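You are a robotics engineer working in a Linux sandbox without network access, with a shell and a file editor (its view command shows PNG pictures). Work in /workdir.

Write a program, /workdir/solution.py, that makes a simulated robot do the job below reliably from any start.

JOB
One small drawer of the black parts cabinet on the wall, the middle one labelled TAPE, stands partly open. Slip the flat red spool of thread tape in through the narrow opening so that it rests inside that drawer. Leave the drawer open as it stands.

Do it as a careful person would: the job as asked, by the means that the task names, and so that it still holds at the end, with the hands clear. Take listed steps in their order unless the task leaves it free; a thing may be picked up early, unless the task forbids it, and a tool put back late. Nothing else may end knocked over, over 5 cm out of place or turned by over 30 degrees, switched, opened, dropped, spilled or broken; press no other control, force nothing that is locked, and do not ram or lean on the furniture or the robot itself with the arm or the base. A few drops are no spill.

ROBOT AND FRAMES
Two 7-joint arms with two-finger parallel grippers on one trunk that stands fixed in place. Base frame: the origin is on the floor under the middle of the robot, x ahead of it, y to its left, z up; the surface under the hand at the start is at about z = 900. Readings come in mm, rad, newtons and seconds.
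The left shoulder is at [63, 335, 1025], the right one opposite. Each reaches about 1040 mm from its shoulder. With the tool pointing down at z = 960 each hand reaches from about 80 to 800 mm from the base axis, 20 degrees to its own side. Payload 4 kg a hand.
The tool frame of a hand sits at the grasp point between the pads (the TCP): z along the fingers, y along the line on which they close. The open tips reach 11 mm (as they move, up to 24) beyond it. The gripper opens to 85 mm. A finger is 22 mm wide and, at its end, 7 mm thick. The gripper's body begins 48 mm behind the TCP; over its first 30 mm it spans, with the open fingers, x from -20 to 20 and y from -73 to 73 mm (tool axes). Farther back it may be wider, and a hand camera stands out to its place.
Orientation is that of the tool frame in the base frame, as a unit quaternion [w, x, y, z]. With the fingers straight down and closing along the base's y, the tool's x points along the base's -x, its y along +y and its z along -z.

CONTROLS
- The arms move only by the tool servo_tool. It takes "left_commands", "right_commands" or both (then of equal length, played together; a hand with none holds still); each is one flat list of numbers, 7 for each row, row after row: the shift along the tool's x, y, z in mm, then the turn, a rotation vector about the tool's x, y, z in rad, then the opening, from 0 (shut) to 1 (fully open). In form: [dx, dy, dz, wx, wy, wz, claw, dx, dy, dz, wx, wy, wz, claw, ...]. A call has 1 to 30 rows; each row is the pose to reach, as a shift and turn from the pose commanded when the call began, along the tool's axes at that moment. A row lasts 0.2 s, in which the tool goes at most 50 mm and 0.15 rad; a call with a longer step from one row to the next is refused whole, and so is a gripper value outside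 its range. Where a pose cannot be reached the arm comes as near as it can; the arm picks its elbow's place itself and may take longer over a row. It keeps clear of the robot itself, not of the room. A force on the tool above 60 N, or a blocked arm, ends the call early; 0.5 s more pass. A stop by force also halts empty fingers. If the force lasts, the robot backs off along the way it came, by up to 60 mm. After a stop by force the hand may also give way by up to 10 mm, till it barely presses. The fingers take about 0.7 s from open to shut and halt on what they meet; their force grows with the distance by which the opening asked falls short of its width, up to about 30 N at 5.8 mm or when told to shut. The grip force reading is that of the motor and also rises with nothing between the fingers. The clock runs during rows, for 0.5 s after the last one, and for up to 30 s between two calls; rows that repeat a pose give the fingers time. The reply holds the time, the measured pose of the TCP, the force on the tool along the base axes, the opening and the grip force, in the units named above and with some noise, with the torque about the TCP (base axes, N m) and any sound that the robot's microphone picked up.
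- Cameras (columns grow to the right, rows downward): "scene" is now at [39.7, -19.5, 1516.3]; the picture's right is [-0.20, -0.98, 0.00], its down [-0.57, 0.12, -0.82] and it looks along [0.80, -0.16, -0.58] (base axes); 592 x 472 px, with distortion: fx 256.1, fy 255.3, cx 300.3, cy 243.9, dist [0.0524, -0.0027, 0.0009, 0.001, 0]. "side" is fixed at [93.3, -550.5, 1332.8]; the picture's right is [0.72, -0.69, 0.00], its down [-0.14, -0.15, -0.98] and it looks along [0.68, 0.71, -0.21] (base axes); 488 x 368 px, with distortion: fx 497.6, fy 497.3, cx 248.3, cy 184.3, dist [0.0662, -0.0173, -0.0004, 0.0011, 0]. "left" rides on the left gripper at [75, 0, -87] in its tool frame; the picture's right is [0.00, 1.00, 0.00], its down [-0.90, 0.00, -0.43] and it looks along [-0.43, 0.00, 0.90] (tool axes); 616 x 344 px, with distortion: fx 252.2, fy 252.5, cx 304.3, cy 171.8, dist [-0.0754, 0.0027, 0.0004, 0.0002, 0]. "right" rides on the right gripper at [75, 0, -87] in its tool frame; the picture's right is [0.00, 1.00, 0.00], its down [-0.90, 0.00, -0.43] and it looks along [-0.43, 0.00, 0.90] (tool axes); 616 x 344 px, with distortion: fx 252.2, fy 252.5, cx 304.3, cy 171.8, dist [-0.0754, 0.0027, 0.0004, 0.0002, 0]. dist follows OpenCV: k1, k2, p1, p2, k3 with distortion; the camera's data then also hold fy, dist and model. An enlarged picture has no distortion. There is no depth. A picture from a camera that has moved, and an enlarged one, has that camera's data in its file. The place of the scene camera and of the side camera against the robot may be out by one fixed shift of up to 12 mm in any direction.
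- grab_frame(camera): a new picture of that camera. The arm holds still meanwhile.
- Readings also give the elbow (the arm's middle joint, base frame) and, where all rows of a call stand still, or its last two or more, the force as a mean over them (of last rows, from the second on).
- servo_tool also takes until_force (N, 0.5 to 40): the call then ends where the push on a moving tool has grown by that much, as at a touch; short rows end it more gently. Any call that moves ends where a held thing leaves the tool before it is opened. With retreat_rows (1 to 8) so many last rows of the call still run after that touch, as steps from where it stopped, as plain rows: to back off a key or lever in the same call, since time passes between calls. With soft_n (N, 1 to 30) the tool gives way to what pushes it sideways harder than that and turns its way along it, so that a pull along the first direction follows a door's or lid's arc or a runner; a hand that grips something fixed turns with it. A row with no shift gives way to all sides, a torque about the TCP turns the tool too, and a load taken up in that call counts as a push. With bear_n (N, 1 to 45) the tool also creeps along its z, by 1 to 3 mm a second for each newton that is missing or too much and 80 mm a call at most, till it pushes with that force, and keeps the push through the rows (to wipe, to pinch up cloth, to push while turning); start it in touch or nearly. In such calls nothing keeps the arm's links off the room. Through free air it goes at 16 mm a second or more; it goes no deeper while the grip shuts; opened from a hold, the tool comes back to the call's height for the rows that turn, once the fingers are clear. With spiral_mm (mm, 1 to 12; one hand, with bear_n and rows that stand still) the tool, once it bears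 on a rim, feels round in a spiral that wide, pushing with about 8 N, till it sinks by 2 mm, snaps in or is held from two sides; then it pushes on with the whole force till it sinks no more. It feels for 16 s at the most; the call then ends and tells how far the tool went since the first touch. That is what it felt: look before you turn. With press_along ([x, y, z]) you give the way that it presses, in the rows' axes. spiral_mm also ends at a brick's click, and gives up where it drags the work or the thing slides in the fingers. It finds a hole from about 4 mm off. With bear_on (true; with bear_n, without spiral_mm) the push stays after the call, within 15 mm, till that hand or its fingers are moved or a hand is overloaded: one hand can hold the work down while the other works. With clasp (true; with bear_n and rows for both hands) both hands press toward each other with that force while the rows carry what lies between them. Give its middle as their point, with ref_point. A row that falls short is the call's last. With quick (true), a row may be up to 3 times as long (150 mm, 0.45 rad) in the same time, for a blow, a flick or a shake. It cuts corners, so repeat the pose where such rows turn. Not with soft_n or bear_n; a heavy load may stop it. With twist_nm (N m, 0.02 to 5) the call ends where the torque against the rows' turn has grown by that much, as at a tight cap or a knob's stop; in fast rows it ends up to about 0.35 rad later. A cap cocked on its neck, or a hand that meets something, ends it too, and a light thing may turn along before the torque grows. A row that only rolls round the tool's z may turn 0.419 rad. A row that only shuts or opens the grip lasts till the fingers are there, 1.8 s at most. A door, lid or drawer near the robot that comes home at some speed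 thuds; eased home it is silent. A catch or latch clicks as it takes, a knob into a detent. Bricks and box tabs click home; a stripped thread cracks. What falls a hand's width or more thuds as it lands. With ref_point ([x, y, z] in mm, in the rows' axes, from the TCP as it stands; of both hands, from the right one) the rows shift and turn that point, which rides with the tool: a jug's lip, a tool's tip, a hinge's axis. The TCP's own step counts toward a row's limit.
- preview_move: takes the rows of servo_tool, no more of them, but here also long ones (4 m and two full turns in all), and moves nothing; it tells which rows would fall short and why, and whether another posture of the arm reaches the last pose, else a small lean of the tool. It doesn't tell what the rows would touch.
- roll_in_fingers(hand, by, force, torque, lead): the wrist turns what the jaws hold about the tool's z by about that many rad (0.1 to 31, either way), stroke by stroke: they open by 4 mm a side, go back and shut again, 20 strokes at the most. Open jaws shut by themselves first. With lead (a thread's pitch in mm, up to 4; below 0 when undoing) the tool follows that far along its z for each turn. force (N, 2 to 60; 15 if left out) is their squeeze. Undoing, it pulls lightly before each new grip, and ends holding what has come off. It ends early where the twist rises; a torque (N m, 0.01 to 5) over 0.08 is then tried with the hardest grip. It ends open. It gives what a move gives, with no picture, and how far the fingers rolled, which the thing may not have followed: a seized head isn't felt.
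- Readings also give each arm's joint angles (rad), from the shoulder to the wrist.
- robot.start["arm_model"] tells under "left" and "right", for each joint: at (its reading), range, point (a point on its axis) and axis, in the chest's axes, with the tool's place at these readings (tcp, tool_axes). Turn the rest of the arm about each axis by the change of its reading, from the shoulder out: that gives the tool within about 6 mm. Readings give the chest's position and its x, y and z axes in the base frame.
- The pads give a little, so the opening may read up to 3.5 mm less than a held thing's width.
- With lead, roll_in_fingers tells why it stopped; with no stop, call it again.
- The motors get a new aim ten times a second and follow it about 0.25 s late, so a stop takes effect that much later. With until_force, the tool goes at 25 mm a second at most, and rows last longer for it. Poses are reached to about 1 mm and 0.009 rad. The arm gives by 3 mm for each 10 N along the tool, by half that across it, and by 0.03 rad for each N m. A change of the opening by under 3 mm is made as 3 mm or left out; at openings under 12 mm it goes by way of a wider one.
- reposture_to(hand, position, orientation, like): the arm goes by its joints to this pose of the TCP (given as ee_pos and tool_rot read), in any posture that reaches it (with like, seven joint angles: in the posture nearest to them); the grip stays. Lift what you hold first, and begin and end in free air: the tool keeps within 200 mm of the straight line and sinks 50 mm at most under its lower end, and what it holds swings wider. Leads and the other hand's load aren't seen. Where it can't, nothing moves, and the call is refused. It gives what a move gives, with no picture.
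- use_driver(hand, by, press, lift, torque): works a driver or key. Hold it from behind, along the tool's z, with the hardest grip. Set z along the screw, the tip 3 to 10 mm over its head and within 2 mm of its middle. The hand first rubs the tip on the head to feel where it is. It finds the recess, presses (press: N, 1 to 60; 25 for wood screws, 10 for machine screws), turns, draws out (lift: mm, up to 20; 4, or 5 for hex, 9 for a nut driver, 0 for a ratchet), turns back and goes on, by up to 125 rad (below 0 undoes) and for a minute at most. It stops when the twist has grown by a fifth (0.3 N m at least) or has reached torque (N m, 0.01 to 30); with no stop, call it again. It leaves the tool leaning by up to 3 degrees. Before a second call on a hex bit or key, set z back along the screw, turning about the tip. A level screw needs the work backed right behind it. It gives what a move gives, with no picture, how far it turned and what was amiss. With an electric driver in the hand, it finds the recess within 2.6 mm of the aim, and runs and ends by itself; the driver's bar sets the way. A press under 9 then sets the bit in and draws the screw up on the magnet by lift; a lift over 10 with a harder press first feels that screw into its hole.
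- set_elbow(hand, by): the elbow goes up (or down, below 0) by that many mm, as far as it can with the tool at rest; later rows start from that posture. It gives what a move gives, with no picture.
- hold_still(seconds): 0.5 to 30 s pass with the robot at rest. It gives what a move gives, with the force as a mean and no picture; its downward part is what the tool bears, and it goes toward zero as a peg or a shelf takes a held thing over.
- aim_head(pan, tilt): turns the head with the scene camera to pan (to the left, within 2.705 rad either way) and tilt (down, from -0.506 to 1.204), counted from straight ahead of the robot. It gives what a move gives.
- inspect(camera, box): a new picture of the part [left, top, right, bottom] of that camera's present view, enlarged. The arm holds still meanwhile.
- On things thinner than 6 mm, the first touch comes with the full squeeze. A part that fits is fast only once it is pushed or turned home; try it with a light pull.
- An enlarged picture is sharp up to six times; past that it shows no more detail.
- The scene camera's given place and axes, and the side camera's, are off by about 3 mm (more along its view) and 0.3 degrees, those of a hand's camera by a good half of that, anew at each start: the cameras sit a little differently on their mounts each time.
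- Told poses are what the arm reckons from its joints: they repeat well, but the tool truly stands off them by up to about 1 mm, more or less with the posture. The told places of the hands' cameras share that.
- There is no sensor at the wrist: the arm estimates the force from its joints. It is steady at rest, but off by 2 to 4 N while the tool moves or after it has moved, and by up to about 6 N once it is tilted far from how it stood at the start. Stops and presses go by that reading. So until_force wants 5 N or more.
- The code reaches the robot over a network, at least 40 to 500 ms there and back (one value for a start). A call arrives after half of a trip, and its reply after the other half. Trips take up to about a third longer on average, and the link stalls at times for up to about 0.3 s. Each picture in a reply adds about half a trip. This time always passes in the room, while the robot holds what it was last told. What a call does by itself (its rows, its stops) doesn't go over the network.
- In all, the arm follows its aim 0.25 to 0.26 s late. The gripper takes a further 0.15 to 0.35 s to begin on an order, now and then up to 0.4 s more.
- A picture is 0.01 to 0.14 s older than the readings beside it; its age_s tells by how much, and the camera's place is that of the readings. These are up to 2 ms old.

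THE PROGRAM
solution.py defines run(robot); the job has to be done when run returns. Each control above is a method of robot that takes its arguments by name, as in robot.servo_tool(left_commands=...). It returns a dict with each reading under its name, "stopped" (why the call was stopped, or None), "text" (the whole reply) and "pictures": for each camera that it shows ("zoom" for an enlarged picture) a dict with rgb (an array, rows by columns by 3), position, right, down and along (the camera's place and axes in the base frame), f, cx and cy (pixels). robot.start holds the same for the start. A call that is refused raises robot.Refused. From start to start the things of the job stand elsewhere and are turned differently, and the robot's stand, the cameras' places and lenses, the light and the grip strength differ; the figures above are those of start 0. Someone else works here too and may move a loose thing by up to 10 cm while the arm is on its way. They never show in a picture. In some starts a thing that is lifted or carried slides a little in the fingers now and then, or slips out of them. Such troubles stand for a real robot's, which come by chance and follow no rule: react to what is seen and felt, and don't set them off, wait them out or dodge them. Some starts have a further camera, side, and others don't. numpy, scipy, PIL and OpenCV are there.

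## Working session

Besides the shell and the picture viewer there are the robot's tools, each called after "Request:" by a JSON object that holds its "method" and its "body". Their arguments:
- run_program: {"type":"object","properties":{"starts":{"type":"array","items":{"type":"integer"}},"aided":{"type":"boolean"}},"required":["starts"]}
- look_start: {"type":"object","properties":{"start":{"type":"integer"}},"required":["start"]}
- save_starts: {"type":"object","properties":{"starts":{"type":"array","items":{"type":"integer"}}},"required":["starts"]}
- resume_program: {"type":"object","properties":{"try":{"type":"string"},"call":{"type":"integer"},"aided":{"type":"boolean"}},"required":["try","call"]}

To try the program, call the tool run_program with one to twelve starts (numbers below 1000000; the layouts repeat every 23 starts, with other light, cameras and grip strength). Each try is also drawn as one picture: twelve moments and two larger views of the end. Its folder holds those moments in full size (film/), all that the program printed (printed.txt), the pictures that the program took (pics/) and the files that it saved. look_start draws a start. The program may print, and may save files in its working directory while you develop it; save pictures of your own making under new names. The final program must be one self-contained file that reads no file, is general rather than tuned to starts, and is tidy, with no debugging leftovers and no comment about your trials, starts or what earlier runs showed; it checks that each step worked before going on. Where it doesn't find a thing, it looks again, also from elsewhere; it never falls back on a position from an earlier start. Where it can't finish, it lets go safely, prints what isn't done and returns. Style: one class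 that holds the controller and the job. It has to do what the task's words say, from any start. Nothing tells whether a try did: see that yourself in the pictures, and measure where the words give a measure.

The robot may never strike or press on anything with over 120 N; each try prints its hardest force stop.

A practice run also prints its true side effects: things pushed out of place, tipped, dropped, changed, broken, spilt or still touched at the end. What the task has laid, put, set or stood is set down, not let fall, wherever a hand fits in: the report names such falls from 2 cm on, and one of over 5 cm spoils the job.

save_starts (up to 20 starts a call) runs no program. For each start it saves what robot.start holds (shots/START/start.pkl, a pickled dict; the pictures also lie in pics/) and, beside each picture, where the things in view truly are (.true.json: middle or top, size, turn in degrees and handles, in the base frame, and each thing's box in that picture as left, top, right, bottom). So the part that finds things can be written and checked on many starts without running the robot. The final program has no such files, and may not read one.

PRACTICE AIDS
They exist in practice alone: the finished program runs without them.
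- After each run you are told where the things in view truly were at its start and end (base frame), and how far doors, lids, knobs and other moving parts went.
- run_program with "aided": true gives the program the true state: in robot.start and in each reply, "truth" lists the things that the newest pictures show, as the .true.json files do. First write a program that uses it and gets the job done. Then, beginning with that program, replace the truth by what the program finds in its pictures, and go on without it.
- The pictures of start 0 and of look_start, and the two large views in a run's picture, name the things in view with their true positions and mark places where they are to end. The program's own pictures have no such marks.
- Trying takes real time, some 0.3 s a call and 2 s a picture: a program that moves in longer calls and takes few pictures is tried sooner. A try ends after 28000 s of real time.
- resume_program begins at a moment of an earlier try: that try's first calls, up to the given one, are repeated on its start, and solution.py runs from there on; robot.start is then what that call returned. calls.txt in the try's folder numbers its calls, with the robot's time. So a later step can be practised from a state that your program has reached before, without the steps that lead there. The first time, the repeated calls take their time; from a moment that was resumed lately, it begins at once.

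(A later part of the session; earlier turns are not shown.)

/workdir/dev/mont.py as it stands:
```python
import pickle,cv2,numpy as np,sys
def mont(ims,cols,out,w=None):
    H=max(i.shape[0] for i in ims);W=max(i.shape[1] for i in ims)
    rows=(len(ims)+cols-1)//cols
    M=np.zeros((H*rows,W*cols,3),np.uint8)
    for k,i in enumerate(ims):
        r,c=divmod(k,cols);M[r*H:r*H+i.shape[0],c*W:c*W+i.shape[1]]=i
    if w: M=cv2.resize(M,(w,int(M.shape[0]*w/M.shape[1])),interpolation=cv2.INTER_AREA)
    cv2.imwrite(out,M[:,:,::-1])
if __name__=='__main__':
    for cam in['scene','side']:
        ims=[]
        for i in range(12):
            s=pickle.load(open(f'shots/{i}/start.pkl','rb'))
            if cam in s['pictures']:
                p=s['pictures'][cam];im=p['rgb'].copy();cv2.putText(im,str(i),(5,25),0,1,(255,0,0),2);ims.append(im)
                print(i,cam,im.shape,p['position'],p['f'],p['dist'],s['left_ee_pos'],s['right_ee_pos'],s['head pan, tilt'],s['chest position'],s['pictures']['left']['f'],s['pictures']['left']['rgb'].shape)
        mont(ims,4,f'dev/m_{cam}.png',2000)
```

```bash
cd /workdir; cat dev/main.py dev/dbg.py > solution.py; cat > dev/summ.py <<'E'
import sys,re,glob
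for d in sorted(glob.glob('/workdir/runs/%s_start*'%sys.argv[1]),key=lambda d:int(d.split('start')[1])):
    o=[];last=None;cab=''
    for l in open(d+'/log.txt'):
        l=re.sub(r' +',' ',l.strip()).replace('[ ','[')
        if '!!' in l:o.append(l[:110])
        elif ' move ' in l and '-> False' in l:o.append('MOVEFAIL '+l[:110])
        elif '-> None' in l and 'fit_' in l:o.append('NONE:'+l.split()[1])
        elif 'fit_cabinet' in l:cab=re.search(r'\[.*?\]',l).group()
        elif 'plan_grasp' in l:o.append('g'+l.split('ypr')[-1].split(')')[0])
        elif 'check_hold' in l:
            if 'False' in l:o.append('LOST@'+l.split()[0]);continue
            v=[float(x) for x in re.search(r'\[(.*?)\]',l).group(1).split()]
            if last is None or max(abs(a-b) for a,b in zip(v,last))>1:o.append('h'+l.split('True ')[1].split(' cpu')[0])
            last=v
        elif 'plan_release' in l:o.append('gap'+l.split(',')[-1].split(')')[0])
        elif l.startswith('>> lay'):o.append('LAY')
        elif '-> False' in l:o.append('FALSE:'+l.split()[1])
    print(d.split('_')[-1],cab,' '.join(o))
E
python3 dev/summ.py 007
```

```text
start0 [933.5 3. 1096.9] gap3.82 g[34. 80. -0.] h([-5.3 0.1 16.1],ax[17. -0. -99.]) gap4.12
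start29 [983.9 -47.6 1093.3] gap11.51 g[29. 85. 0.] h([-5.3 0.3 15.8],ax[11. -1. -99.]) gap11.42
start33 [982.4 -46. 1094.6] NONE:fit_cabinet gap11.49 g[28. 55. 0.] h([-4. 0.1 17.1],ax[56. 1. -83.]) gap18.27 LAY g[30. 75. 0.] gap13.86 h([-8.1 0.3 16.8],ax[23. -1. -97.]) gap9.68
```

Request:
{"method": "run_program", "body": {"starts": [24,25,26,27,28,30,31,34,2,8], "aided": true}}

```text
start 24: the program ran to its end; ended at 65 s after 47 calls; force stops 0; side effects: none; picture: runs/008_start24/film.png
truly, at the start (base frame, mm): thread tape spool middle [601.0, 100.0, 907.0], turned -39.0 degrees; scrubbing brush middle [510.0, -97.0, 942.0], turned -87.0 degrees; toothbrush middle [585.0, -130.0, 908.0], turned -86.0 degrees
truly, at the end (base frame, mm): thread tape spool middle [859.0, 8.0, 1102.0], turned -70.0 degrees; tape drawer tray top [853.0, 4.0, 1095.0], turned -90.0 degrees; scrubbing brush middle [510.0, -97.0, 942.0], turned -87.0 degrees; toothbrush middle [585.0, -130.0, 908.0], turned -86.0 degrees; rag middle [592.0, 304.0, 912.0], its own corners [[609.0, 339.0, 903.0], [738.0, 271.0, 903.0], [503.0, 174.0, 907.0], [493.0, 427.0, 908.0]], 63% lying open; sink stopper middle [675.0, -165.0, 913.0], turned -90.0 degrees
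truly, parts that move: tape drawer slides from 0 (shut) to 115 (open) mm: 95 at the start, 95 to 95 on the way, 95 at the end; o-rings drawer slides from 0 (shut) to 115 (open) mm: 0 at the start, 0 to 0 on the way, 0 at the end; washers drawer slides from 0 (shut) to 115 (open) mm: 0 at the start, 0 to 0 on the way, 0 at the end; aerators drawer slides from 0 (shut) to 115 (open) mm: 0 at the start, 0 to 0 on the way, 0 at the end; screws drawer slides from 0 (shut) to 115 (open) mm: -0 at the start, -0 to -0 on the way, -0 at the end; soap dispenser pump slides from 0 (shut) to 13 (open) mm: -0 at the start, -0 to -0 on the way, -0 at the end; elbows drawer slides from 0 (shut) to 115 (open) mm: 0 at the start, 0 to 0 on the way, 0 at the end; seats drawer slides from 0 (shut) to 115 (open) mm: 0 at the start, 0 to 0 on the way, 0 at the end
Done: the spool rests in the TAPE drawer, which stands open as it did.

start 25: the program ran to its end; ended at 71 s after 47 calls; force stops 0; side effects: none; picture: runs/008_start25/film.png
truly, at the start (base frame, mm): thread tape spool middle [786.0, -3.0, 907.0], turned 175.0 degrees; tape drawer tray top [903.0, -46.0, 1095.0], turned -90.0 degrees; scrubbing brush middle [560.0, -147.0, 942.0], turned -87.0 degrees
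truly, at the end (base frame, mm): thread tape spool middle [911.0, -49.0, 1102.0], turned -156.0 degrees; tape drawer tray top [903.0, -46.0, 1095.0], turned -90.0 degrees; scrubbing brush middle [560.0, -147.0, 942.0], turned -87.0 degrees; toothbrush middle [635.0, -180.0, 908.0], turned -86.0 degrees; rag middle [642.0, 254.0, 912.0], its own corners [[659.0, 289.0, 903.0], [788.0, 221.0, 903.0], [553.0, 124.0, 907.0], [543.0, 377.0, 908.0]], 63% lying open; sink stopper middle [725.0, -215.0, 913.0], turned -90.0 degrees
truly, parts that move: tape drawer slides from 0 (shut) to 115 (open) mm: 95 at the start, 95 to 95 on the way, 95 at the end; o-rings drawer slides from 0 (shut) to 115 (open) mm: 0 at the start, 0 to 0 on the way, 0 at the end; washers drawer slides from 0 (shut) to 115 (open) mm: 0 at the start, 0 to 0 on the way, 0 at the end; aerators drawer slides from 0 (shut) to 115 (open) mm: 0 at the start, 0 to 0 on the way, 0 at the end; screws drawer slides from 0 (shut) to 115 (open) mm: -0 at the start, -0 to -0 on the way, -0 at the end; elbows drawer slides from 0 (shut) to 115 (open) mm: 0 at the start, 0 to 0 on the way, 0 at the end; nuts drawer slides from 0 (shut) to 115 (open) mm: 0 at the start, 0 to 0 on the way, 0 at the end; seats drawer slides from 0 (shut) to 115 (open) mm: 0 at the start, 0 to 0 on the way, 0 at the end
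Done: the spool rests in the TAPE drawer, which stands open as it did.

start 26: the program ran to its end; ended at 77 s after 45 calls; force stops 0; side effects: none; picture: runs/008_start26/film.png
truly, at the start (base frame, mm): thread tape spool middle [498.0, 27.0, 907.0], turned -102.0 degrees; tape drawer tray top [853.0, -46.0, 1095.0], turned -90.0 degrees; scrubbing brush middle [510.0, -147.0, 942.0], turned -87.0 degrees; toothbrush middle [585.0, -180.0, 908.0], turned -86.0 degrees; rag middle [592.0, 254.0, 912.0], its own corners [[609.0, 289.0, 903.0], [738.0, 221.0, 903.0], [503.0, 124.0, 907.0], [493.0, 377.0, 908.0]], 63% lying open
truly, at the end (base frame, mm): thread tape spool middle [859.0, -44.0, 1102.0], turned -134.0 degrees; tape drawer tray top [853.0, -46.0, 1095.0], turned -90.0 degrees; scrubbing brush middle [510.0, -147.0, 942.0], turned -87.0 degrees; toothbrush middle [585.0, -180.0, 908.0], turned -86.0 degrees; rag middle [592.0, 254.0, 912.0], its own corners [[609.0, 289.0, 903.0], [738.0, 221.0, 903.0], [503.0, 124.0, 907.0], [493.0, 377.0, 908.0]], 63% lying open; sink stopper middle [675.0, -215.0, 913.0], turned -90.0 degrees; sponge middle [665.0, -110.0, 916.0]
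truly, parts that move: tape drawer slides from 0 (shut) to 115 (open) mm: 95 at the start, 95 to 95 on the way, 95 at the end; o-rings drawer slides from 0 (shut) to 115 (open) mm: 0 at the start, 0 to 0 on the way, 0 at the end; washers drawer slides from 0 (shut) to 115 (open) mm: 0 at the start, 0 to 0 on the way, 0 at the end; aerators drawer slides from 0 (shut) to 115 (open) mm: 0 at the start, 0 to 0 on the way, 0 at the end; screws drawer slides from 0 (shut) to 115 (open) mm: 0 at the start, 0 to 0 on the way, 0 at the end; nuts drawer slides from 0 (shut) to 115 (open) mm: 0 at the start, 0 to 0 on the way, 0 at the end; elbows drawer slides from 0 (shut) to 115 (open) mm: 0 at the start, 0 to 0 on the way, 0 at the end; caps drawer slides from 0 (shut) to 115 (open) mm: 0 at the start, 0 to 0 on the way, 0 at the end
Done: the spool rests in the TAPE drawer, which stands open as it did.

start 27: the program ran to its end; ended at 76 s after 48 calls; force stops 0; side effects: none; picture: runs/008_start27/film.png
truly, at the start (base frame, mm): thread tape spool middle [543.0, 94.0, 907.0], turned 157.0 degrees; scrubbing brush middle [560.0, -97.0, 942.0], turned -87.0 degrees; toothbrush middle [635.0, -130.0, 908.0], turned -86.0 degrees
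truly, at the end (base frame, mm): thread tape spool middle [926.0, 4.0, 1102.0], turned 119.0 degrees; tape drawer tray top [903.0, 4.0, 1095.0], turned -90.0 degrees; scrubbing brush middle [560.0, -97.0, 942.0], turned -87.0 degrees; rag middle [642.0, 304.0, 912.0], its own corners [[659.0, 339.0, 903.0], [788.0, 271.0, 903.0], [553.0, 174.0, 907.0], [543.0, 427.0, 908.0]], 63% lying open; toothbrush middle [635.0, -130.0, 908.0], turned -86.0 degrees
truly, parts that move: tape drawer slides from 0 (shut) to 115 (open) mm: 95 at the start, 95 to 95 on the way, 95 at the end; o-rings drawer slides from 0 (shut) to 115 (open) mm: 0 at the start, 0 to 0 on the way, 0 at the end; washers drawer slides from 0 (shut) to 115 (open) mm: 0 at the start, 0 to 0 on the way, 0 at the end; aerators drawer slides from 0 (shut) to 115 (open) mm: 0 at the start, 0 to 0 on the way, 0 at the end; screws drawer slides from 0 (shut) to 115 (open) mm: -0 at the start, -0 to -0 on the way, -0 at the end; top left unit drawer slides from 0 (shut) to 495 (open) mm: 0 at the start, 0 to 0 on the way, 0 at the end; second left unit drawer slides from 0 (shut) to 495 (open) mm: 0 at the start, 0 to 0 on the way, 0 at the end; soap dispenser pump slides from 0 (shut) to 13 (open) mm: -0 at the start, -0 to -0 on the way, -0 at the end
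Done: the spool rests in the TAPE drawer, which stands open as it did.

start 28: the program ran to its end; ended at 63 s after 45 calls; force stops 0; side effects: none; picture: runs/008_start28/film.png
truly, at the start (base frame, mm): thread tape spool middle [774.0, 1.0, 907.0], turned 103.0 degrees; tape drawer tray top [903.0, -46.0, 1095.0], turned -90.0 degrees; scrubbing brush middle [560.0, -147.0, 942.0], turned -87.0 degrees
truly, at the end (base frame, mm): thread tape spool middle [914.0, -52.0, 1102.0], turned 85.0 degrees; tape drawer tray top [903.0, -46.0, 1095.0], turned -90.0 degrees; scrubbing brush middle [560.0, -147.0, 942.0], turned -87.0 degrees; toothbrush middle [635.0, -180.0, 908.0], turned -86.0 degrees; rag middle [642.0, 254.0, 912.0], its own corners [[659.0, 289.0, 903.0], [788.0, 221.0, 903.0], [553.0, 124.0, 907.0], [543.0, 377.0, 908.0]], 63% lying open; sink stopper middle [725.0, -215.0, 913.0], turned -90.0 degrees
truly, parts that move: tape drawer slides from 0 (shut) to 115 (open) mm: 95 at the start, 95 to 95 on the way, 95 at the end; o-rings drawer slides from 0 (shut) to 115 (open) mm: 0 at the start, 0 to 0 on the way, 0 at the end; washers drawer slides from 0 (shut) to 115 (open) mm: 0 at the start, 0 to 0 on the way, 0 at the end; aerators drawer slides from 0 (shut) to 115 (open) mm: 0 at the start, 0 to 0 on the way, 0 at the end; screws drawer slides from 0 (shut) to 115 (open) mm: -0 at the start, -0 to -0 on the way, -0 at the end; elbows drawer slides from 0 (shut) to 115 (open) mm: 0 at the start, 0 to 0 on the way, 0 at the end; seats drawer slides from 0 (shut) to 115 (open) mm: 0 at the start, 0 to 0 on the way, 0 at the end; nuts drawer slides from 0 (shut) to 115 (open) mm: 0 at the start, 0 to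 0 on the way, 0 at the end
Done: the spool rests in the TAPE drawer, which stands open as it did.

start 30: the program ran to its end; ended at 67 s after 44 calls; force stops 0; side effects: none; picture: runs/008_start30/film.png
truly, at the start (base frame, mm): thread tape spool middle [680.0, 0.0, 907.0], turned -23.0 degrees; tape drawer tray top [903.0, -46.0, 1095.0], turned -90.0 degrees; scrubbing brush middle [560.0, -147.0, 942.0], turned -87.0 degrees
truly, at the end (base frame, mm): thread tape spool middle [916.0, -53.0, 1102.0], turned -91.0 degrees; tape drawer tray top [903.0, -46.0, 1095.0], turned -90.0 degrees; scrubbing brush middle [560.0, -147.0, 942.0], turned -87.0 degrees; toothbrush middle [635.0, -180.0, 908.0], turned -86.0 degrees; rag middle [642.0, 254.0, 912.0], its own corners [[659.0, 289.0, 903.0], [788.0, 221.0, 903.0], [553.0, 124.0, 907.0], [543.0, 377.0, 908.0]], 63% lying open; sink stopper middle [725.0, -215.0, 913.0], turned -90.0 degrees
truly, parts that move: tape drawer slides from 0 (shut) to 115 (open) mm: 95 at the start, 95 to 95 on the way, 95 at the end; o-rings drawer slides from 0 (shut) to 115 (open) mm: 0 at the start, 0 to 0 on the way, 0 at the end; washers drawer slides from 0 (shut) to 115 (open) mm: 0 at the start, 0 to 0 on the way, 0 at the end; aerators drawer slides from 0 (shut) to 115 (open) mm: 0 at the start, 0 to 0 on the way, 0 at the end; screws drawer slides from 0 (shut) to 115 (open) mm: -0 at the start, -0 to -0 on the way, -0 at the end; elbows drawer slides from 0 (shut) to 115 (open) mm: 0 at the start, 0 to 0 on the way, 0 at the end; top left unit drawer slides from 0 (shut) to 495 (open) mm: 0 at the start, 0 to 0 on the way, 0 at the end; seats drawer slides from 0 (shut) to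 115 (open) mm: 0 at the start, 0 to 0 on the way, 0 at the end
Done: the spool rests in the TAPE drawer, which stands open as it did.

start 31: the program ran to its end; ended at 63 s after 44 calls; force stops 0; side effects: none; picture: runs/008_start31/film.png
truly, at the start (base frame, mm): thread tape spool middle [730.0, -6.0, 907.0], turned -64.0 degrees; tape drawer tray top [903.0, -46.0, 1095.0], turned -90.0 degrees; scrubbing brush middle [560.0, -147.0, 942.0], turned -87.0 degrees
truly, at the end (base frame, mm): thread tape spool middle [920.0, -50.0, 1102.0], turned -99.0 degrees; tape drawer tray top [903.0, -46.0, 1095.0], turned -90.0 degrees; scrubbing brush middle [560.0, -147.0, 942.0], turned -87.0 degrees; toothbrush middle [635.0, -180.0, 908.0], turned -86.0 degrees; rag middle [642.0, 254.0, 912.0], its own corners [[659.0, 289.0, 903.0], [788.0, 221.0, 903.0], [553.0, 124.0, 907.0], [543.0, 377.0, 908.0]], 63% lying open; sink stopper middle [725.0, -215.0, 913.0], turned -90.0 degrees
truly, parts that move: tape drawer slides from 0 (shut) to 115 (open) mm: 95 at the start, 95 to 95 on the way, 95 at the end; o-rings drawer slides from 0 (shut) to 115 (open) mm: 0 at the start, 0 to 0 on the way, 0 at the end; washers drawer slides from 0 (shut) to 115 (open) mm: 0 at the start, 0 to 0 on the way, 0 at the end; aerators drawer slides from 0 (shut) to 115 (open) mm: 0 at the start, 0 to 0 on the way, 0 at the end; screws drawer slides from 0 (shut) to 115 (open) mm: -0 at the start, -0 to -0 on the way, -0 at the end; elbows drawer slides from 0 (shut) to 115 (open) mm: 0 at the start, 0 to 0 on the way, 0 at the end; nuts drawer slides from 0 (shut) to 115 (open) mm: 0 at the start, 0 to 0 on the way, 0 at the end; seats drawer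 slides from 0 (shut) to 115 (open) mm: 0 at the start, 0 to 0 on the way, 0 at the end
Done: the spool rests in the TAPE drawer, which stands open as it did.

start 34: the program ran to its end; ended at 71 s after 45 calls; force stops 0; side effects: none; picture: runs/008_start34/film.png
truly, at the start (base frame, mm): thread tape spool middle [535.0, 54.0, 907.0], turned -153.0 degrees; scrubbing brush middle [560.0, -147.0, 942.0], turned -87.0 degrees; toothbrush middle [635.0, -180.0, 908.0], turned -86.0 degrees
truly, at the end (base frame, mm): thread tape spool middle [915.0, -45.0, 1102.0], turned 145.0 degrees; tape drawer tray top [903.0, -46.0, 1095.0], turned -90.0 degrees; scrubbing brush middle [560.0, -147.0, 942.0], turned -87.0 degrees; toothbrush middle [635.0, -180.0, 908.0], turned -86.0 degrees; rag middle [642.0, 254.0, 912.0], its own corners [[659.0, 289.0, 903.0], [788.0, 221.0, 903.0], [553.0, 124.0, 907.0], [543.0, 377.0, 908.0]], 63% lying open; sink stopper middle [725.0, -215.0, 913.0], turned -90.0 degrees
truly, parts that move: tape drawer slides from 0 (shut) to 115 (open) mm: 95 at the start, 95 to 95 on the way, 95 at the end; o-rings drawer slides from 0 (shut) to 115 (open) mm: 0 at the start, 0 to 0 on the way, 0 at the end; washers drawer slides from 0 (shut) to 115 (open) mm: 0 at the start, 0 to 0 on the way, 0 at the end; aerators drawer slides from 0 (shut) to 115 (open) mm: 0 at the start, 0 to 0 on the way, 0 at the end; screws drawer slides from 0 (shut) to 115 (open) mm: -0 at the start, -0 to -0 on the way, -0 at the end; top left unit drawer slides from 0 (shut) to 495 (open) mm: 0 at the start, 0 to 0 on the way, 0 at the end; second left unit drawer slides from 0 (shut) to 495 (open) mm: 0 at the start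, 0 to 0 on the way, 0 at the end; nuts drawer slides from 0 (shut) to 115 (open) mm: 0 at the start, 0 to 0 on the way, 0 at the end
Done: the spool rests in the TAPE drawer, which stands open as it did.

start 2: the program ran to its end; ended at 69 s after 47 calls; force stops 0; side effects: none; picture: runs/008_start2/film.png
truly, at the start (base frame, mm): thread tape spool middle [786.0, -3.0, 907.0], turned 175.0 degrees; scrubbing brush middle [560.0, -147.0, 942.0], turned -87.0 degrees
truly, at the end (base frame, mm): thread tape spool middle [914.0, -51.0, 1102.0], turned -162.0 degrees; tape drawer tray top [903.0, -46.0, 1095.0], turned -90.0 degrees; scrubbing brush middle [560.0, -147.0, 942.0], turned -87.0 degrees; toothbrush middle [635.0, -180.0, 908.0], turned -86.0 degrees; rag middle [642.0, 254.0, 912.0], its own corners [[659.0, 289.0, 903.0], [788.0, 221.0, 903.0], [553.0, 124.0, 907.0], [543.0, 377.0, 908.0]], 63% lying open
truly, parts that move: tape drawer slides from 0 (shut) to 115 (open) mm: 95 at the start, 95 to 95 on the way, 95 at the end; o-rings drawer slides from 0 (shut) to 115 (open) mm: 0 at the start, 0 to 0 on the way, 0 at the end; washers drawer slides from 0 (shut) to 115 (open) mm: 0 at the start, 0 to 0 on the way, 0 at the end; aerators drawer slides from 0 (shut) to 115 (open) mm: 0 at the start, 0 to 0 on the way, 0 at the end; screws drawer slides from 0 (shut) to 115 (open) mm: -0 at the start, -0 to -0 on the way, -0 at the end; elbows drawer slides from 0 (shut) to 115 (open) mm: 0 at the start, 0 to 0 on the way, 0 at the end; seats drawer slides from 0 (shut) to 115 (open) mm: 0 at the start, 0 to 0 on the way, 0 at the end; nuts drawer slides from 0 (shut) to 115 (open) mm: 0 at the start, 0 to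 0 on the way, 0 at the end
Done: the spool rests in the TAPE drawer, which stands open as it did.

start 8: the program ran to its end; ended at 71 s after 45 calls; force stops 0; side effects: none; picture: runs/008_start8/film.png
truly, at the start (base frame, mm): thread tape spool middle [730.0, -6.0, 907.0], turned -64.0 degrees; tape drawer tray top [903.0, -46.0, 1095.0], turned -90.0 degrees; scrubbing brush middle [560.0, -147.0, 942.0], turned -87.0 degrees
truly, at the end (base frame, mm): thread tape spool middle [918.0, -51.0, 1102.0], turned -102.0 degrees; tape drawer tray top [903.0, -46.0, 1095.0], turned -90.0 degrees; scrubbing brush middle [560.0, -147.0, 942.0], turned -87.0 degrees; toothbrush middle [635.0, -180.0, 908.0], turned -86.0 degrees; rag middle [642.0, 254.0, 912.0], its own corners [[659.0, 289.0, 903.0], [788.0, 221.0, 903.0], [553.0, 124.0, 907.0], [543.0, 377.0, 908.0]], 63% lying open; sink stopper middle [725.0, -215.0, 913.0], turned -90.0 degrees
truly, parts that move: tape drawer slides from 0 (shut) to 115 (open) mm: 95 at the start, 95 to 95 on the way, 95 at the end; o-rings drawer slides from 0 (shut) to 115 (open) mm: 0 at the start, 0 to 0 on the way, 0 at the end; washers drawer slides from 0 (shut) to 115 (open) mm: 0 at the start, 0 to 0 on the way, 0 at the end; aerators drawer slides from 0 (shut) to 115 (open) mm: 0 at the start, 0 to 0 on the way, 0 at the end; screws drawer slides from 0 (shut) to 115 (open) mm: 0 at the start, 0 to 0 on the way, 0 at the end; elbows drawer slides from 0 (shut) to 115 (open) mm: 0 at the start, 0 to 0 on the way, 0 at the end; seats drawer slides from 0 (shut) to 115 (open) mm: 0 at the start, 0 to 0 on the way, 0 at the end; top left unit drawer slides from 0 (shut) to 495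 (open) mm: 0 at the start, 0 to 0 on the way, 0 at the end
Done: the spool rests in the TAPE drawer, which stands open as it did.
```

```bash
cd /workdir; python3 dev/summ.py 008
```

```text
start2 [932.7 -45.5 1095.7] gap5.96 g[-15. 65. 0.] h([-0.9 0.4 19. ],ax[43. -0. -90.]) gap8.37
start8 [932.9 -45.8 1095.5] gap6.06 g[46. 75. 0.] h([-0.8 -0. 18.6],ax[28. -1. -96.]) gap5.30
start24 [883.4 4.9 1095. ] gap2.12 g[39. 85. 0.] h([0.9 0.2 15.6],ax[9. -0. -100.]) gap2.77 h([-2.8 0.1 14.8],ax[7. -0. -100.]) gap1.00
start25 [933.9 -46.2 1095.5] gap5.96 g[-15. 65. 0.] h([-0.5 -0.1 19.4],ax[42. -0. -91.]) gap8.03 h([-2.5 -0.1 19. ],ax[41. 1. -91.])
start26 [882.8 -45.6 1093.7] NONE:fit_cabinet gap1.18 g[40. 85. -0.] h([-0.4 0.3 16.1],ax[10. 0. -100.]) gap1.00
start27 [933. 5.1 1095.1] gap9.48 g[42. 85. -0.] h([-0.5 0.1 16.1],ax[10. -0. -100.]) gap8.89 h([-2.8 0.3 15.1],ax[7. 0. -100.]) gap6.35
start28 [933.3 -46.4 1094.7] gap6.01 g[35. 65. -0.] h([0.9 -0. 19. ],ax[42. 1. -91.]) gap9.49
start30 [933.4 -47.1 1095.3] gap5.97 g[48. 85. -0.] h([-1.1 0.1 15. ],ax[9. 1. -100.]) gap4.62
start31 [933.6 -45.5 1094.6] gap5.95 g[56. 75. -0.] h([-0.5 -0.2 18.3],ax[28. 1. -96.]) gap5.77
start34 [933. -46.1 1094.9] gap5.34 g[39. 85. 0.] h([-0.4 0.3 15.8],ax[10. 0. -99.]) gap5.06
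```

```bash
cd /workdir; cat dev/show.py; for s in 31 25 30; do ls runs/008_start$s/pics/*right.png | xargs -n1 basename | tr '\n' ' '; echo; done
```

```text
import sys,cv2,glob
sys.path.insert(0,'/workdir/dev')
from mont import mont
out=sys.argv[1];cols=int(sys.argv[2]);w=int(sys.argv[3])
ims=[]
for f in sys.argv[4:]:
    im=cv2.imread(f)[:,:,::-1].copy();cv2.putText(im,f.split('/')[-3][-9:]+'/'+f.split('/')[-1][:-4] if f.count('/')>1 else f,(3,14),0,.45,(255,0,255),1);ims.append(im)
mont(ims,cols,out,w or None)
000_right.png 010_right.png 012_right.png 015_right.png 018_right.png 022_right.png 026_right.png 030_right.png 035_right.png 039_right.png 049_right.png 052_right.png 
000_right.png 010_right.png 012_right.png 015_right.png 018_right.png 023_right.png 028_right.png 031_right.png 039_right.png 042_right.png 052_right.png 056_right.png 
000_right.png 010_right.png 013_right.png 015_right.png 018_right.png 022_right.png 026_right.png 030_right.png 035_right.png 039_right.png 049_right.png 052_right.png 
```

```bash
cd /workdir; python3 dev/show.py /tmp/m.png 2 616 runs/008_start31/pics/0{18,26}_right.png runs/008_start25/pics/0{18,28}_right.png runs/008_start30/pics/0{39,49}_right.png
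```

```text
(no output)
```

View /tmp/m.png

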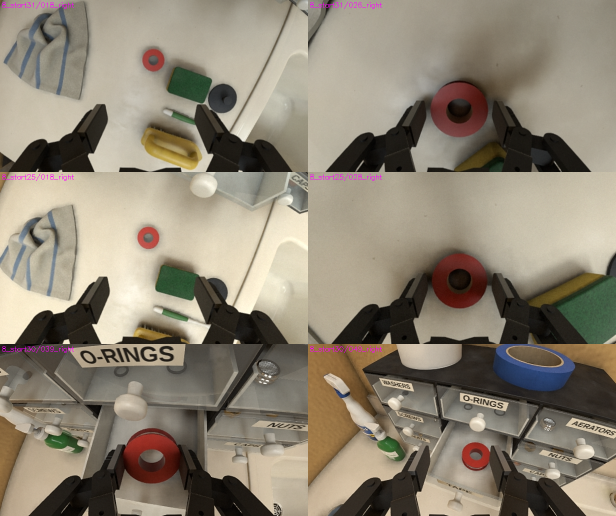

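Request:
{"method": "run_program", "body": {"starts": [46,47,48,49,50,51,52,53,54,55,56,57]}}

```text
start 46: the program ran to its end; ended at 66 s after 44 calls; force stops 0; side effects: none; picture: runs/009_start46/film.png
truly, at the start (base frame, mm): thread tape spool middle [659.0, 68.0, 907.0], turned -64.0 degrees; tape drawer tray top [903.0, 4.0, 1095.0], turned -90.0 degrees; scrubbing brush middle [560.0, -97.0, 942.0], turned -87.0 degrees; toothbrush middle [635.0, -130.0, 908.0], turned -86.0 degrees
truly, at the end (base frame, mm): thread tape spool middle [914.0, 13.0, 1102.0], turned -86.0 degrees; tape drawer tray top [903.0, 4.0, 1095.0], turned -90.0 degrees; scrubbing brush middle [560.0, -97.0, 942.0], turned -87.0 degrees; rag middle [642.0, 304.0, 912.0], its own corners [[659.0, 339.0, 903.0], [788.0, 271.0, 903.0], [553.0, 174.0, 907.0], [543.0, 427.0, 908.0]], 63% lying open; toothbrush middle [635.0, -130.0, 908.0], turned -86.0 degrees
truly, parts that move: tape drawer slides from 0 (shut) to 115 (open) mm: 95 at the start, 95 to 95 on the way, 95 at the end; o-rings drawer slides from 0 (shut) to 115 (open) mm: 0 at the start, 0 to 0 on the way, 0 at the end; aerators drawer slides from 0 (shut) to 115 (open) mm: 0 at the start, 0 to 0 on the way, 0 at the end; washers drawer slides from 0 (shut) to 115 (open) mm: 0 at the start, 0 to 0 on the way, 0 at the end; nuts drawer slides from 0 (shut) to 115 (open) mm: 0 at the start, 0 to 0 on the way, 0 at the end; screws drawer slides from 0 (shut) to 115 (open) mm: -0 at the start, -0 to -0 on the way, -0 at the end; elbows drawer slides from 0 (shut) to 115 (open) mm: 0 at the start, 0 to 0 on the way, 0 at the end; top left unit drawer slides from 0 (shut) to 495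 (open) mm: 0 at the start, 0 to 0 on the way, 0 at the end
Done: the spool rests in the TAPE drawer, which stands open as it did.

start 47: the program ran to its end; ended at 63 s after 44 calls; force stops 0; side effects: none; picture: runs/009_start47/film.png
truly, at the start (base frame, mm): thread tape spool middle [601.0, 100.0, 907.0], turned -39.0 degrees; tape drawer tray top [853.0, 4.0, 1095.0], turned -90.0 degrees; scrubbing brush middle [510.0, -97.0, 942.0], turned -87.0 degrees; toothbrush middle [585.0, -130.0, 908.0], turned -86.0 degrees; rag middle [592.0, 304.0, 912.0], its own corners [[609.0, 339.0, 903.0], [738.0, 271.0, 903.0], [503.0, 174.0, 907.0], [493.0, 427.0, 908.0]], 63% lying open
truly, at the end (base frame, mm): thread tape spool middle [864.0, 4.0, 1102.0], turned -70.0 degrees; tape drawer tray top [853.0, 4.0, 1095.0], turned -90.0 degrees; scrubbing brush middle [510.0, -97.0, 942.0], turned -87.0 degrees; rag middle [592.0, 304.0, 912.0], its own corners [[609.0, 339.0, 903.0], [738.0, 271.0, 903.0], [503.0, 174.0, 907.0], [493.0, 427.0, 908.0]], 63% lying open; toothbrush middle [585.0, -130.0, 908.0], turned -86.0 degrees; sink stopper middle [675.0, -165.0, 913.0], turned -90.0 degrees
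truly, parts that move: tape drawer slides from 0 (shut) to 115 (open) mm: 95 at the start, 95 to 95 on the way, 95 at the end; o-rings drawer slides from 0 (shut) to 115 (open) mm: 0 at the start, 0 to 0 on the way, 0 at the end; washers drawer slides from 0 (shut) to 115 (open) mm: 0 at the start, 0 to 0 on the way, 0 at the end; aerators drawer slides from 0 (shut) to 115 (open) mm: 0 at the start, 0 to 0 on the way, 0 at the end; screws drawer slides from 0 (shut) to 115 (open) mm: -0 at the start, -0 to -0 on the way, -0 at the end; top left unit drawer slides from 0 (shut) to 495 (open) mm: 0 at the start, 0 to 0 on the way, 0 at the end; soap dispenser pump slides from 0 (shut) to 13 (open) mm: -0 at the start, -0 to -0 on the way, -0 at the end; seats drawer slides from 0 (shut) to 115 (open) mm: 0 at the start, 0 to 0 on the way, 0 at the end
Done: the spool rests in the TAPE drawer, which stands open as it did.

start 48: the program ran to its end; ended at 70 s after 50 calls; force stops 0; side effects: none; picture: runs/009_start48/film.png
truly, at the start (base frame, mm): thread tape spool middle [786.0, -3.0, 907.0], turned 175.0 degrees; tape drawer tray top [903.0, -46.0, 1095.0], turned -90.0 degrees; scrubbing brush middle [560.0, -147.0, 942.0], turned -87.0 degrees
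truly, at the end (base frame, mm): thread tape spool middle [914.0, -50.0, 1102.0], turned -161.0 degrees; tape drawer tray top [903.0, -46.0, 1095.0], turned -90.0 degrees; scrubbing brush middle [560.0, -147.0, 942.0], turned -87.0 degrees; toothbrush middle [635.0, -180.0, 908.0], turned -86.0 degrees; rag middle [642.0, 254.0, 912.0], its own corners [[659.0, 289.0, 903.0], [788.0, 221.0, 903.0], [553.0, 124.0, 907.0], [543.0, 377.0, 908.0]], 63% lying open; sink stopper middle [725.0, -215.0, 913.0], turned -90.0 degrees
truly, parts that move: tape drawer slides from 0 (shut) to 115 (open) mm: 95 at the start, 95 to 95 on the way, 95 at the end; o-rings drawer slides from 0 (shut) to 115 (open) mm: 0 at the start, 0 to 0 on the way, 0 at the end; washers drawer slides from 0 (shut) to 115 (open) mm: 0 at the start, 0 to 0 on the way, 0 at the end; aerators drawer slides from 0 (shut) to 115 (open) mm: 0 at the start, 0 to 0 on the way, 0 at the end; screws drawer slides from 0 (shut) to 115 (open) mm: 0 at the start, 0 to 0 on the way, 0 at the end; elbows drawer slides from 0 (shut) to 115 (open) mm: 0 at the start, 0 to 0 on the way, 0 at the end; nuts drawer slides from 0 (shut) to 115 (open) mm: 0 at the start, 0 to 0 on the way, 0 at the end; seats drawer slides from 0 (shut) to 115 (open) mm: 0 at the start, 0 to 0 on the way, 0 at the end
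Done: the spool rests in the TAPE drawer, which stands open as it did.

start 49: the program ran to its end; ended at 79 s after 45 calls; force stops 0; side effects: none; picture: runs/009_start49/film.png
truly, at the start (base frame, mm): thread tape spool middle [498.0, 27.0, 907.0], turned -102.0 degrees; tape drawer tray top [853.0, -46.0, 1095.0], turned -90.0 degrees; scrubbing brush middle [510.0, -147.0, 942.0], turned -87.0 degrees; toothbrush middle [585.0, -180.0, 908.0], turned -86.0 degrees; rag middle [592.0, 254.0, 912.0], its own corners [[609.0, 289.0, 903.0], [738.0, 221.0, 903.0], [503.0, 124.0, 907.0], [493.0, 377.0, 908.0]], 63% lying open
truly, at the end (base frame, mm): thread tape spool middle [859.0, -45.0, 1102.0], turned -136.0 degrees; tape drawer tray top [853.0, -46.0, 1095.0], turned -90.0 degrees; scrubbing brush middle [510.0, -147.0, 942.0], turned -87.0 degrees; toothbrush middle [585.0, -180.0, 908.0], turned -86.0 degrees; rag middle [592.0, 254.0, 912.0], its own corners [[609.0, 289.0, 903.0], [738.0, 221.0, 903.0], [503.0, 124.0, 907.0], [493.0, 377.0, 908.0]], 63% lying open; sink stopper middle [675.0, -215.0, 913.0], turned -90.0 degrees; sponge middle [665.0, -110.0, 916.0]
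truly, parts that move: tape drawer slides from 0 (shut) to 115 (open) mm: 95 at the start, 95 to 95 on the way, 95 at the end; o-rings drawer slides from 0 (shut) to 115 (open) mm: 0 at the start, 0 to 0 on the way, 0 at the end; washers drawer slides from 0 (shut) to 115 (open) mm: 0 at the start, 0 to 0 on the way, 0 at the end; aerators drawer slides from 0 (shut) to 115 (open) mm: 0 at the start, 0 to 0 on the way, 0 at the end; screws drawer slides from 0 (shut) to 115 (open) mm: -0 at the start, -0 to -0 on the way, -0 at the end; top left unit drawer slides from 0 (shut) to 495 (open) mm: 0 at the start, 0 to 0 on the way, 0 at the end; nuts drawer slides from 0 (shut) to 115 (open) mm: 0 at the start, 0 to 0 on the way, 0 at the end; elbows drawer slides from 0 (shut) to 115 (open) mm: 0 at the start, 0 to 0 on the way, 0 at the end
Done: the spool rests in the TAPE drawer, which stands open as it did.

start 50: the program ran to its end; ended at 67 s after 45 calls; force stops 0; side effects: none; picture: runs/009_start50/film.png
truly, at the start (base frame, mm): thread tape spool middle [543.0, 94.0, 907.0], turned 157.0 degrees; scrubbing brush middle [560.0, -97.0, 942.0], turned -87.0 degrees; toothbrush middle [635.0, -130.0, 908.0], turned -86.0 degrees
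truly, at the end (base frame, mm): thread tape spool middle [921.0, 13.0, 1102.0], turned 136.0 degrees; tape drawer tray top [903.0, 4.0, 1095.0], turned -90.0 degrees; scrubbing brush middle [560.0, -97.0, 942.0], turned -87.0 degrees; rag middle [641.0, 304.0, 912.0], its own corners [[659.0, 339.0, 903.0], [788.0, 271.0, 903.0], [552.0, 174.0, 907.0], [543.0, 427.0, 908.0]], 63% lying open; toothbrush middle [635.0, -130.0, 908.0], turned -86.0 degrees
truly, parts that move: tape drawer slides from 0 (shut) to 115 (open) mm: 95 at the start, 95 to 95 on the way, 95 at the end; o-rings drawer slides from 0 (shut) to 115 (open) mm: 0 at the start, 0 to 0 on the way, 0 at the end; washers drawer slides from 0 (shut) to 115 (open) mm: 0 at the start, 0 to 0 on the way, 0 at the end; aerators drawer slides from 0 (shut) to 115 (open) mm: 0 at the start, 0 to 0 on the way, 0 at the end; screws drawer slides from 0 (shut) to 115 (open) mm: -0 at the start, -0 to -0 on the way, -0 at the end; top left unit drawer slides from 0 (shut) to 495 (open) mm: 0 at the start, 0 to 0 on the way, 0 at the end; second left unit drawer slides from 0 (shut) to 495 (open) mm: 0 at the start, 0 to 0 on the way, 0 at the end; soap dispenser pump slides from 0 (shut) to 13 (open) mm: -0 at the start, -0 to -0 on the way, -0 at the end
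Done: the spool rests in the TAPE drawer, which stands open as it did.

start 51: the program ran to its end; ended at 85 s after 47 calls; force stops 0; side effects: none; picture: runs/009_start51/film.png
truly, at the start (base frame, mm): thread tape spool middle [774.0, 1.0, 907.0], turned 103.0 degrees; tape drawer tray top [903.0, -46.0, 1095.0], turned -90.0 degrees; scrubbing brush middle [560.0, -147.0, 942.0], turned -87.0 degrees
truly, at the end (base frame, mm): thread tape spool middle [916.0, -50.0, 1102.0], turned 83.0 degrees; tape drawer tray top [903.0, -46.0, 1095.0], turned -90.0 degrees; scrubbing brush middle [560.0, -147.0, 942.0], turned -87.0 degrees; toothbrush middle [635.0, -180.0, 908.0], turned -86.0 degrees; rag middle [642.0, 254.0, 912.0], its own corners [[659.0, 289.0, 903.0], [788.0, 221.0, 903.0], [553.0, 124.0, 907.0], [543.0, 377.0, 908.0]], 63% lying open
truly, parts that move: tape drawer slides from 0 (shut) to 115 (open) mm: 95 at the start, 95 to 95 on the way, 95 at the end; o-rings drawer slides from 0 (shut) to 115 (open) mm: 0 at the start, 0 to 0 on the way, 0 at the end; washers drawer slides from 0 (shut) to 115 (open) mm: 0 at the start, 0 to 0 on the way, 0 at the end; aerators drawer slides from 0 (shut) to 115 (open) mm: 0 at the start, 0 to 0 on the way, 0 at the end; screws drawer slides from 0 (shut) to 115 (open) mm: -0 at the start, -0 to -0 on the way, -0 at the end; elbows drawer slides from 0 (shut) to 115 (open) mm: 0 at the start, 0 to 0 on the way, 0 at the end; seats drawer slides from 0 (shut) to 115 (open) mm: 0 at the start, 0 to 0 on the way, 0 at the end; nuts drawer slides from 0 (shut) to 115 (open) mm: 0 at the start, 0 to 0 on the way, 0 at the end
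Done: the spool rests in the TAPE drawer, which stands open as it did.

start 52: the program ran to its end; ended at 76 s after 58 calls; force stops 0; side effects: none; picture: runs/009_start52/film.png
truly, at the start (base frame, mm): thread tape spool middle [653.0, -2.0, 907.0], turned -137.0 degrees; tape drawer tray top [953.0, -46.0, 1095.0], turned -90.0 degrees; scrubbing brush middle [610.0, -147.0, 942.0], turned -87.0 degrees
truly, at the end (base frame, mm): thread tape spool middle [653.0, -2.0, 907.0], turned -137.0 degrees; tape drawer tray top [953.0, -46.0, 1095.0], turned -90.0 degrees; scrubbing brush middle [610.0, -147.0, 942.0], turned -87.0 degrees; toothbrush middle [685.0, -180.0, 908.0], turned -86.0 degrees
truly, parts that move: tape drawer slides from 0 (shut) to 115 (open) mm: 95 at the start, 95 to 95 on the way, 95 at the end; o-rings drawer slides from 0 (shut) to 115 (open) mm: 0 at the start, 0 to 0 on the way, 0 at the end; washers drawer slides from 0 (shut) to 115 (open) mm: 0 at the start, 0 to 0 on the way, 0 at the end; aerators drawer slides from 0 (shut) to 115 (open) mm: 0 at the start, 0 to 0 on the way, 0 at the end; screws drawer slides from 0 (shut) to 115 (open) mm: 0 at the start, 0 to 0 on the way, 0 at the end; nuts drawer slides from 0 (shut) to 115 (open) mm: 0 at the start, 0 to 0 on the way, 0 at the end; elbows drawer slides from 0 (shut) to 115 (open) mm: 0 at the start, 0 to 0 on the way, 0 at the end; seats drawer slides from 0 (shut) to 115 (open) mm: 0 at the start, 0 to 0 on the way, 0 at the end
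Not done: the spool is not known to rest in the TAPE drawer; the red spool was not found within reach.

start 53: the program ran to its end; ended at 62 s after 44 calls; force stops 0; side effects: none; picture: runs/009_start53/film.png
truly, at the start (base frame, mm): thread tape spool middle [680.0, 0.0, 907.0], turned -23.0 degrees; tape drawer tray top [903.0, -46.0, 1095.0], turned -90.0 degrees; scrubbing brush middle [560.0, -147.0, 942.0], turned -87.0 degrees
truly, at the end (base frame, mm): thread tape spool middle [914.0, -54.0, 1102.0], turned -108.0 degrees; tape drawer tray top [903.0, -46.0, 1095.0], turned -90.0 degrees; scrubbing brush middle [560.0, -147.0, 942.0], turned -87.0 degrees; toothbrush middle [635.0, -180.0, 908.0], turned -86.0 degrees; rag middle [642.0, 254.0, 912.0], its own corners [[659.0, 289.0, 903.0], [788.0, 221.0, 903.0], [553.0, 124.0, 907.0], [543.0, 377.0, 908.0]], 63% lying open; sink stopper middle [725.0, -215.0, 913.0], turned -90.0 degrees
truly, parts that move: tape drawer slides from 0 (shut) to 115 (open) mm: 95 at the start, 95 to 95 on the way, 95 at the end; o-rings drawer slides from 0 (shut) to 115 (open) mm: 0 at the start, 0 to 0 on the way, 0 at the end; washers drawer slides from 0 (shut) to 115 (open) mm: 0 at the start, 0 to 0 on the way, 0 at the end; aerators drawer slides from 0 (shut) to 115 (open) mm: 0 at the start, 0 to 0 on the way, 0 at the end; screws drawer slides from 0 (shut) to 115 (open) mm: 0 at the start, 0 to 0 on the way, 0 at the end; elbows drawer slides from 0 (shut) to 115 (open) mm: 0 at the start, 0 to 0 on the way, 0 at the end; top left unit drawer slides from 0 (shut) to 495 (open) mm: 0 at the start, 0 to 0 on the way, 0 at the end; seats drawer slides from 0 (shut)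 to 115 (open) mm: 0 at the start, 0 to 0 on the way, 0 at the end
Done: the spool rests in the TAPE drawer, which stands open as it did.

start 54: the program ran to its end; ended at 65 s after 44 calls; force stops 0; side effects: none; picture: runs/009_start54/film.png
truly, at the start (base frame, mm): thread tape spool middle [730.0, -6.0, 907.0], turned -64.0 degrees; tape drawer tray top [903.0, -46.0, 1095.0], turned -90.0 degrees; scrubbing brush middle [560.0, -147.0, 942.0], turned -87.0 degrees
truly, at the end (base frame, mm): thread tape spool middle [915.0, -49.0, 1102.0], turned -113.0 degrees; tape drawer tray top [903.0, -46.0, 1095.0], turned -90.0 degrees; scrubbing brush middle [560.0, -147.0, 942.0], turned -87.0 degrees; toothbrush middle [635.0, -180.0, 908.0], turned -86.0 degrees; rag middle [642.0, 254.0, 912.0], its own corners [[659.0, 289.0, 903.0], [788.0, 221.0, 903.0], [553.0, 124.0, 907.0], [543.0, 377.0, 908.0]], 63% lying open; sink stopper middle [725.0, -215.0, 913.0], turned -90.0 degrees
truly, parts that move: tape drawer slides from 0 (shut) to 115 (open) mm: 95 at the start, 95 to 95 on the way, 95 at the end; o-rings drawer slides from 0 (shut) to 115 (open) mm: 0 at the start, 0 to 0 on the way, 0 at the end; washers drawer slides from 0 (shut) to 115 (open) mm: 0 at the start, 0 to 0 on the way, 0 at the end; aerators drawer slides from 0 (shut) to 115 (open) mm: 0 at the start, 0 to 0 on the way, 0 at the end; screws drawer slides from 0 (shut) to 115 (open) mm: -0 at the start, -0 to -0 on the way, -0 at the end; elbows drawer slides from 0 (shut) to 115 (open) mm: 0 at the start, 0 to 0 on the way, 0 at the end; seats drawer slides from 0 (shut) to 115 (open) mm: 0 at the start, 0 to 0 on the way, 0 at the end; caps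 drawer slides from 0 (shut) to 115 (open) mm: 0 at the start, 0 to 0 on the way, 0 at the end
Done: the spool rests in the TAPE drawer, which stands open as it did.

start 55: the program ran to its end; ended at 85 s after 45 calls; force stops 0; side effects: none; picture: runs/009_start55/film.png
truly, at the start (base frame, mm): thread tape spool middle [548.0, 1.0, 907.0], turned 9.0 degrees; tape drawer tray top [853.0, -46.0, 1095.0], turned -90.0 degrees; scrubbing brush middle [510.0, -147.0, 942.0], turned -87.0 degrees; toothbrush middle [585.0, -180.0, 908.0], turned -86.0 degrees; rag middle [592.0, 254.0, 912.0], its own corners [[609.0, 289.0, 903.0], [738.0, 221.0, 903.0], [503.0, 124.0, 907.0], [493.0, 377.0, 908.0]], 63% lying open
truly, at the end (base frame, mm): thread tape spool middle [861.0, -46.0, 1102.0], turned -39.0 degrees; tape drawer tray top [853.0, -46.0, 1095.0], turned -90.0 degrees; scrubbing brush middle [510.0, -147.0, 942.0], turned -87.0 degrees; toothbrush middle [585.0, -180.0, 908.0], turned -86.0 degrees; rag middle [592.0, 254.0, 912.0], its own corners [[609.0, 289.0, 903.0], [738.0, 221.0, 903.0], [503.0, 124.0, 907.0], [493.0, 377.0, 908.0]], 63% lying open; sink stopper middle [675.0, -215.0, 913.0], turned -90.0 degrees; sponge middle [665.0, -110.0, 916.0]
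truly, parts that move: tape drawer slides from 0 (shut) to 115 (open) mm: 95 at the start, 95 to 95 on the way, 95 at the end; o-rings drawer slides from 0 (shut) to 115 (open) mm: 0 at the start, 0 to 0 on the way, 0 at the end; washers drawer slides from 0 (shut) to 115 (open) mm: 0 at the start, 0 to 0 on the way, 0 at the end; aerators drawer slides from 0 (shut) to 115 (open) mm: 0 at the start, 0 to 0 on the way, 0 at the end; screws drawer slides from 0 (shut) to 115 (open) mm: -0 at the start, -0 to -0 on the way, -0 at the end; top left unit drawer slides from 0 (shut) to 495 (open) mm: 0 at the start, 0 to 0 on the way, 0 at the end; elbows drawer slides from 0 (shut) to 115 (open) mm: 0 at the start, 0 to 0 on the way, 0 at the end; soap dispenser pump slides from 0 (shut) to 13 (open) mm: -0 at the start, -0 to -0 on the way, -0 at the end
Done: the spool rests in the TAPE drawer, which stands open as it did.

start 56: the program ran to its end; ended at 125 s after 71 calls; force stops 0; side effects: none; picture: runs/009_start56/film.png
truly, at the start (base frame, mm): thread tape spool middle [840.0, 72.0, 907.0], turned -144.0 degrees; tape drawer tray top [953.0, -46.0, 1095.0], turned -90.0 degrees; scrubbing brush middle [610.0, -147.0, 942.0], turned -87.0 degrees
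truly, at the end (base frame, mm): thread tape spool middle [973.0, -46.0, 1102.0], turned -160.0 degrees; tape drawer tray top [953.0, -46.0, 1095.0], turned -90.0 degrees; scrubbing brush middle [610.0, -147.0, 942.0], turned -87.0 degrees; toothbrush middle [685.0, -180.0, 908.0], turned -86.0 degrees
truly, parts that move: tape drawer slides from 0 (shut) to 115 (open) mm: 95 at the start, 95 to 95 on the way, 95 at the end; o-rings drawer slides from 0 (shut) to 115 (open) mm: 0 at the start, 0 to 0 on the way, 0 at the end; washers drawer slides from 0 (shut) to 115 (open) mm: 0 at the start, 0 to 0 on the way, 0 at the end; aerators drawer slides from 0 (shut) to 115 (open) mm: 0 at the start, 0 to 0 on the way, 0 at the end; screws drawer slides from 0 (shut) to 115 (open) mm: -0 at the start, -0 to -0 on the way, -0 at the end; elbows drawer slides from 0 (shut) to 115 (open) mm: 0 at the start, 0 to 0 on the way, 0 at the end; seats drawer slides from 0 (shut) to 115 (open) mm: 0 at the start, 0 to 0 on the way, 0 at the end; soap dispenser pump slides from 0 (shut) to 13 (open) mm: -0 at the start, -0 to -0 on the way, -0 at the end
Done: the spool rests in the TAPE drawer, which stands open as it did.

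start 57: the program ran to its end; ended at 81 s after 45 calls; force stops 0; side effects: none; picture: runs/009_start57/film.png
truly, at the start (base frame, mm): thread tape spool middle [535.0, 54.0, 907.0], turned -153.0 degrees; tape drawer tray top [903.0, -46.0, 1095.0], turned -90.0 degrees; scrubbing brush middle [560.0, -147.0, 942.0], turned -87.0 degrees
truly, at the end (base frame, mm): thread tape spool middle [923.0, -50.0, 1102.0], turned 170.0 degrees; tape drawer tray top [903.0, -46.0, 1095.0], turned -90.0 degrees; scrubbing brush middle [560.0, -147.0, 942.0], turned -87.0 degrees; toothbrush middle [635.0, -180.0, 908.0], turned -86.0 degrees; rag middle [642.0, 254.0, 912.0], its own corners [[659.0, 289.0, 903.0], [788.0, 221.0, 903.0], [553.0, 124.0, 907.0], [543.0, 377.0, 908.0]], 63% lying open; sink stopper middle [725.0, -215.0, 913.0], turned -90.0 degrees
truly, parts that move: tape drawer slides from 0 (shut) to 115 (open) mm: 95 at the start, 95 to 95 on the way, 95 at the end; o-rings drawer slides from 0 (shut) to 115 (open) mm: 0 at the start, 0 to 0 on the way, 0 at the end; washers drawer slides from 0 (shut) to 115 (open) mm: 0 at the start, 0 to 0 on the way, 0 at the end; aerators drawer slides from 0 (shut) to 115 (open) mm: 0 at the start, 0 to 0 on the way, 0 at the end; screws drawer slides from 0 (shut) to 115 (open) mm: -0 at the start, -0 to -0 on the way, -0 at the end; top left unit drawer slides from 0 (shut) to 495 (open) mm: 0 at the start, 0 to 0 on the way, 0 at the end; second left unit drawer slides from 0 (shut) to 495 (open) mm: 0 at the start, 0 to 0 on the way, 0 at the end; nuts drawer slides from 0 (shut) to 115 (open) mm: 0 at the start, 0 to 0 on the way, 0 at the end
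Done: the spool rests in the TAPE drawer, which stands open as it did.
```

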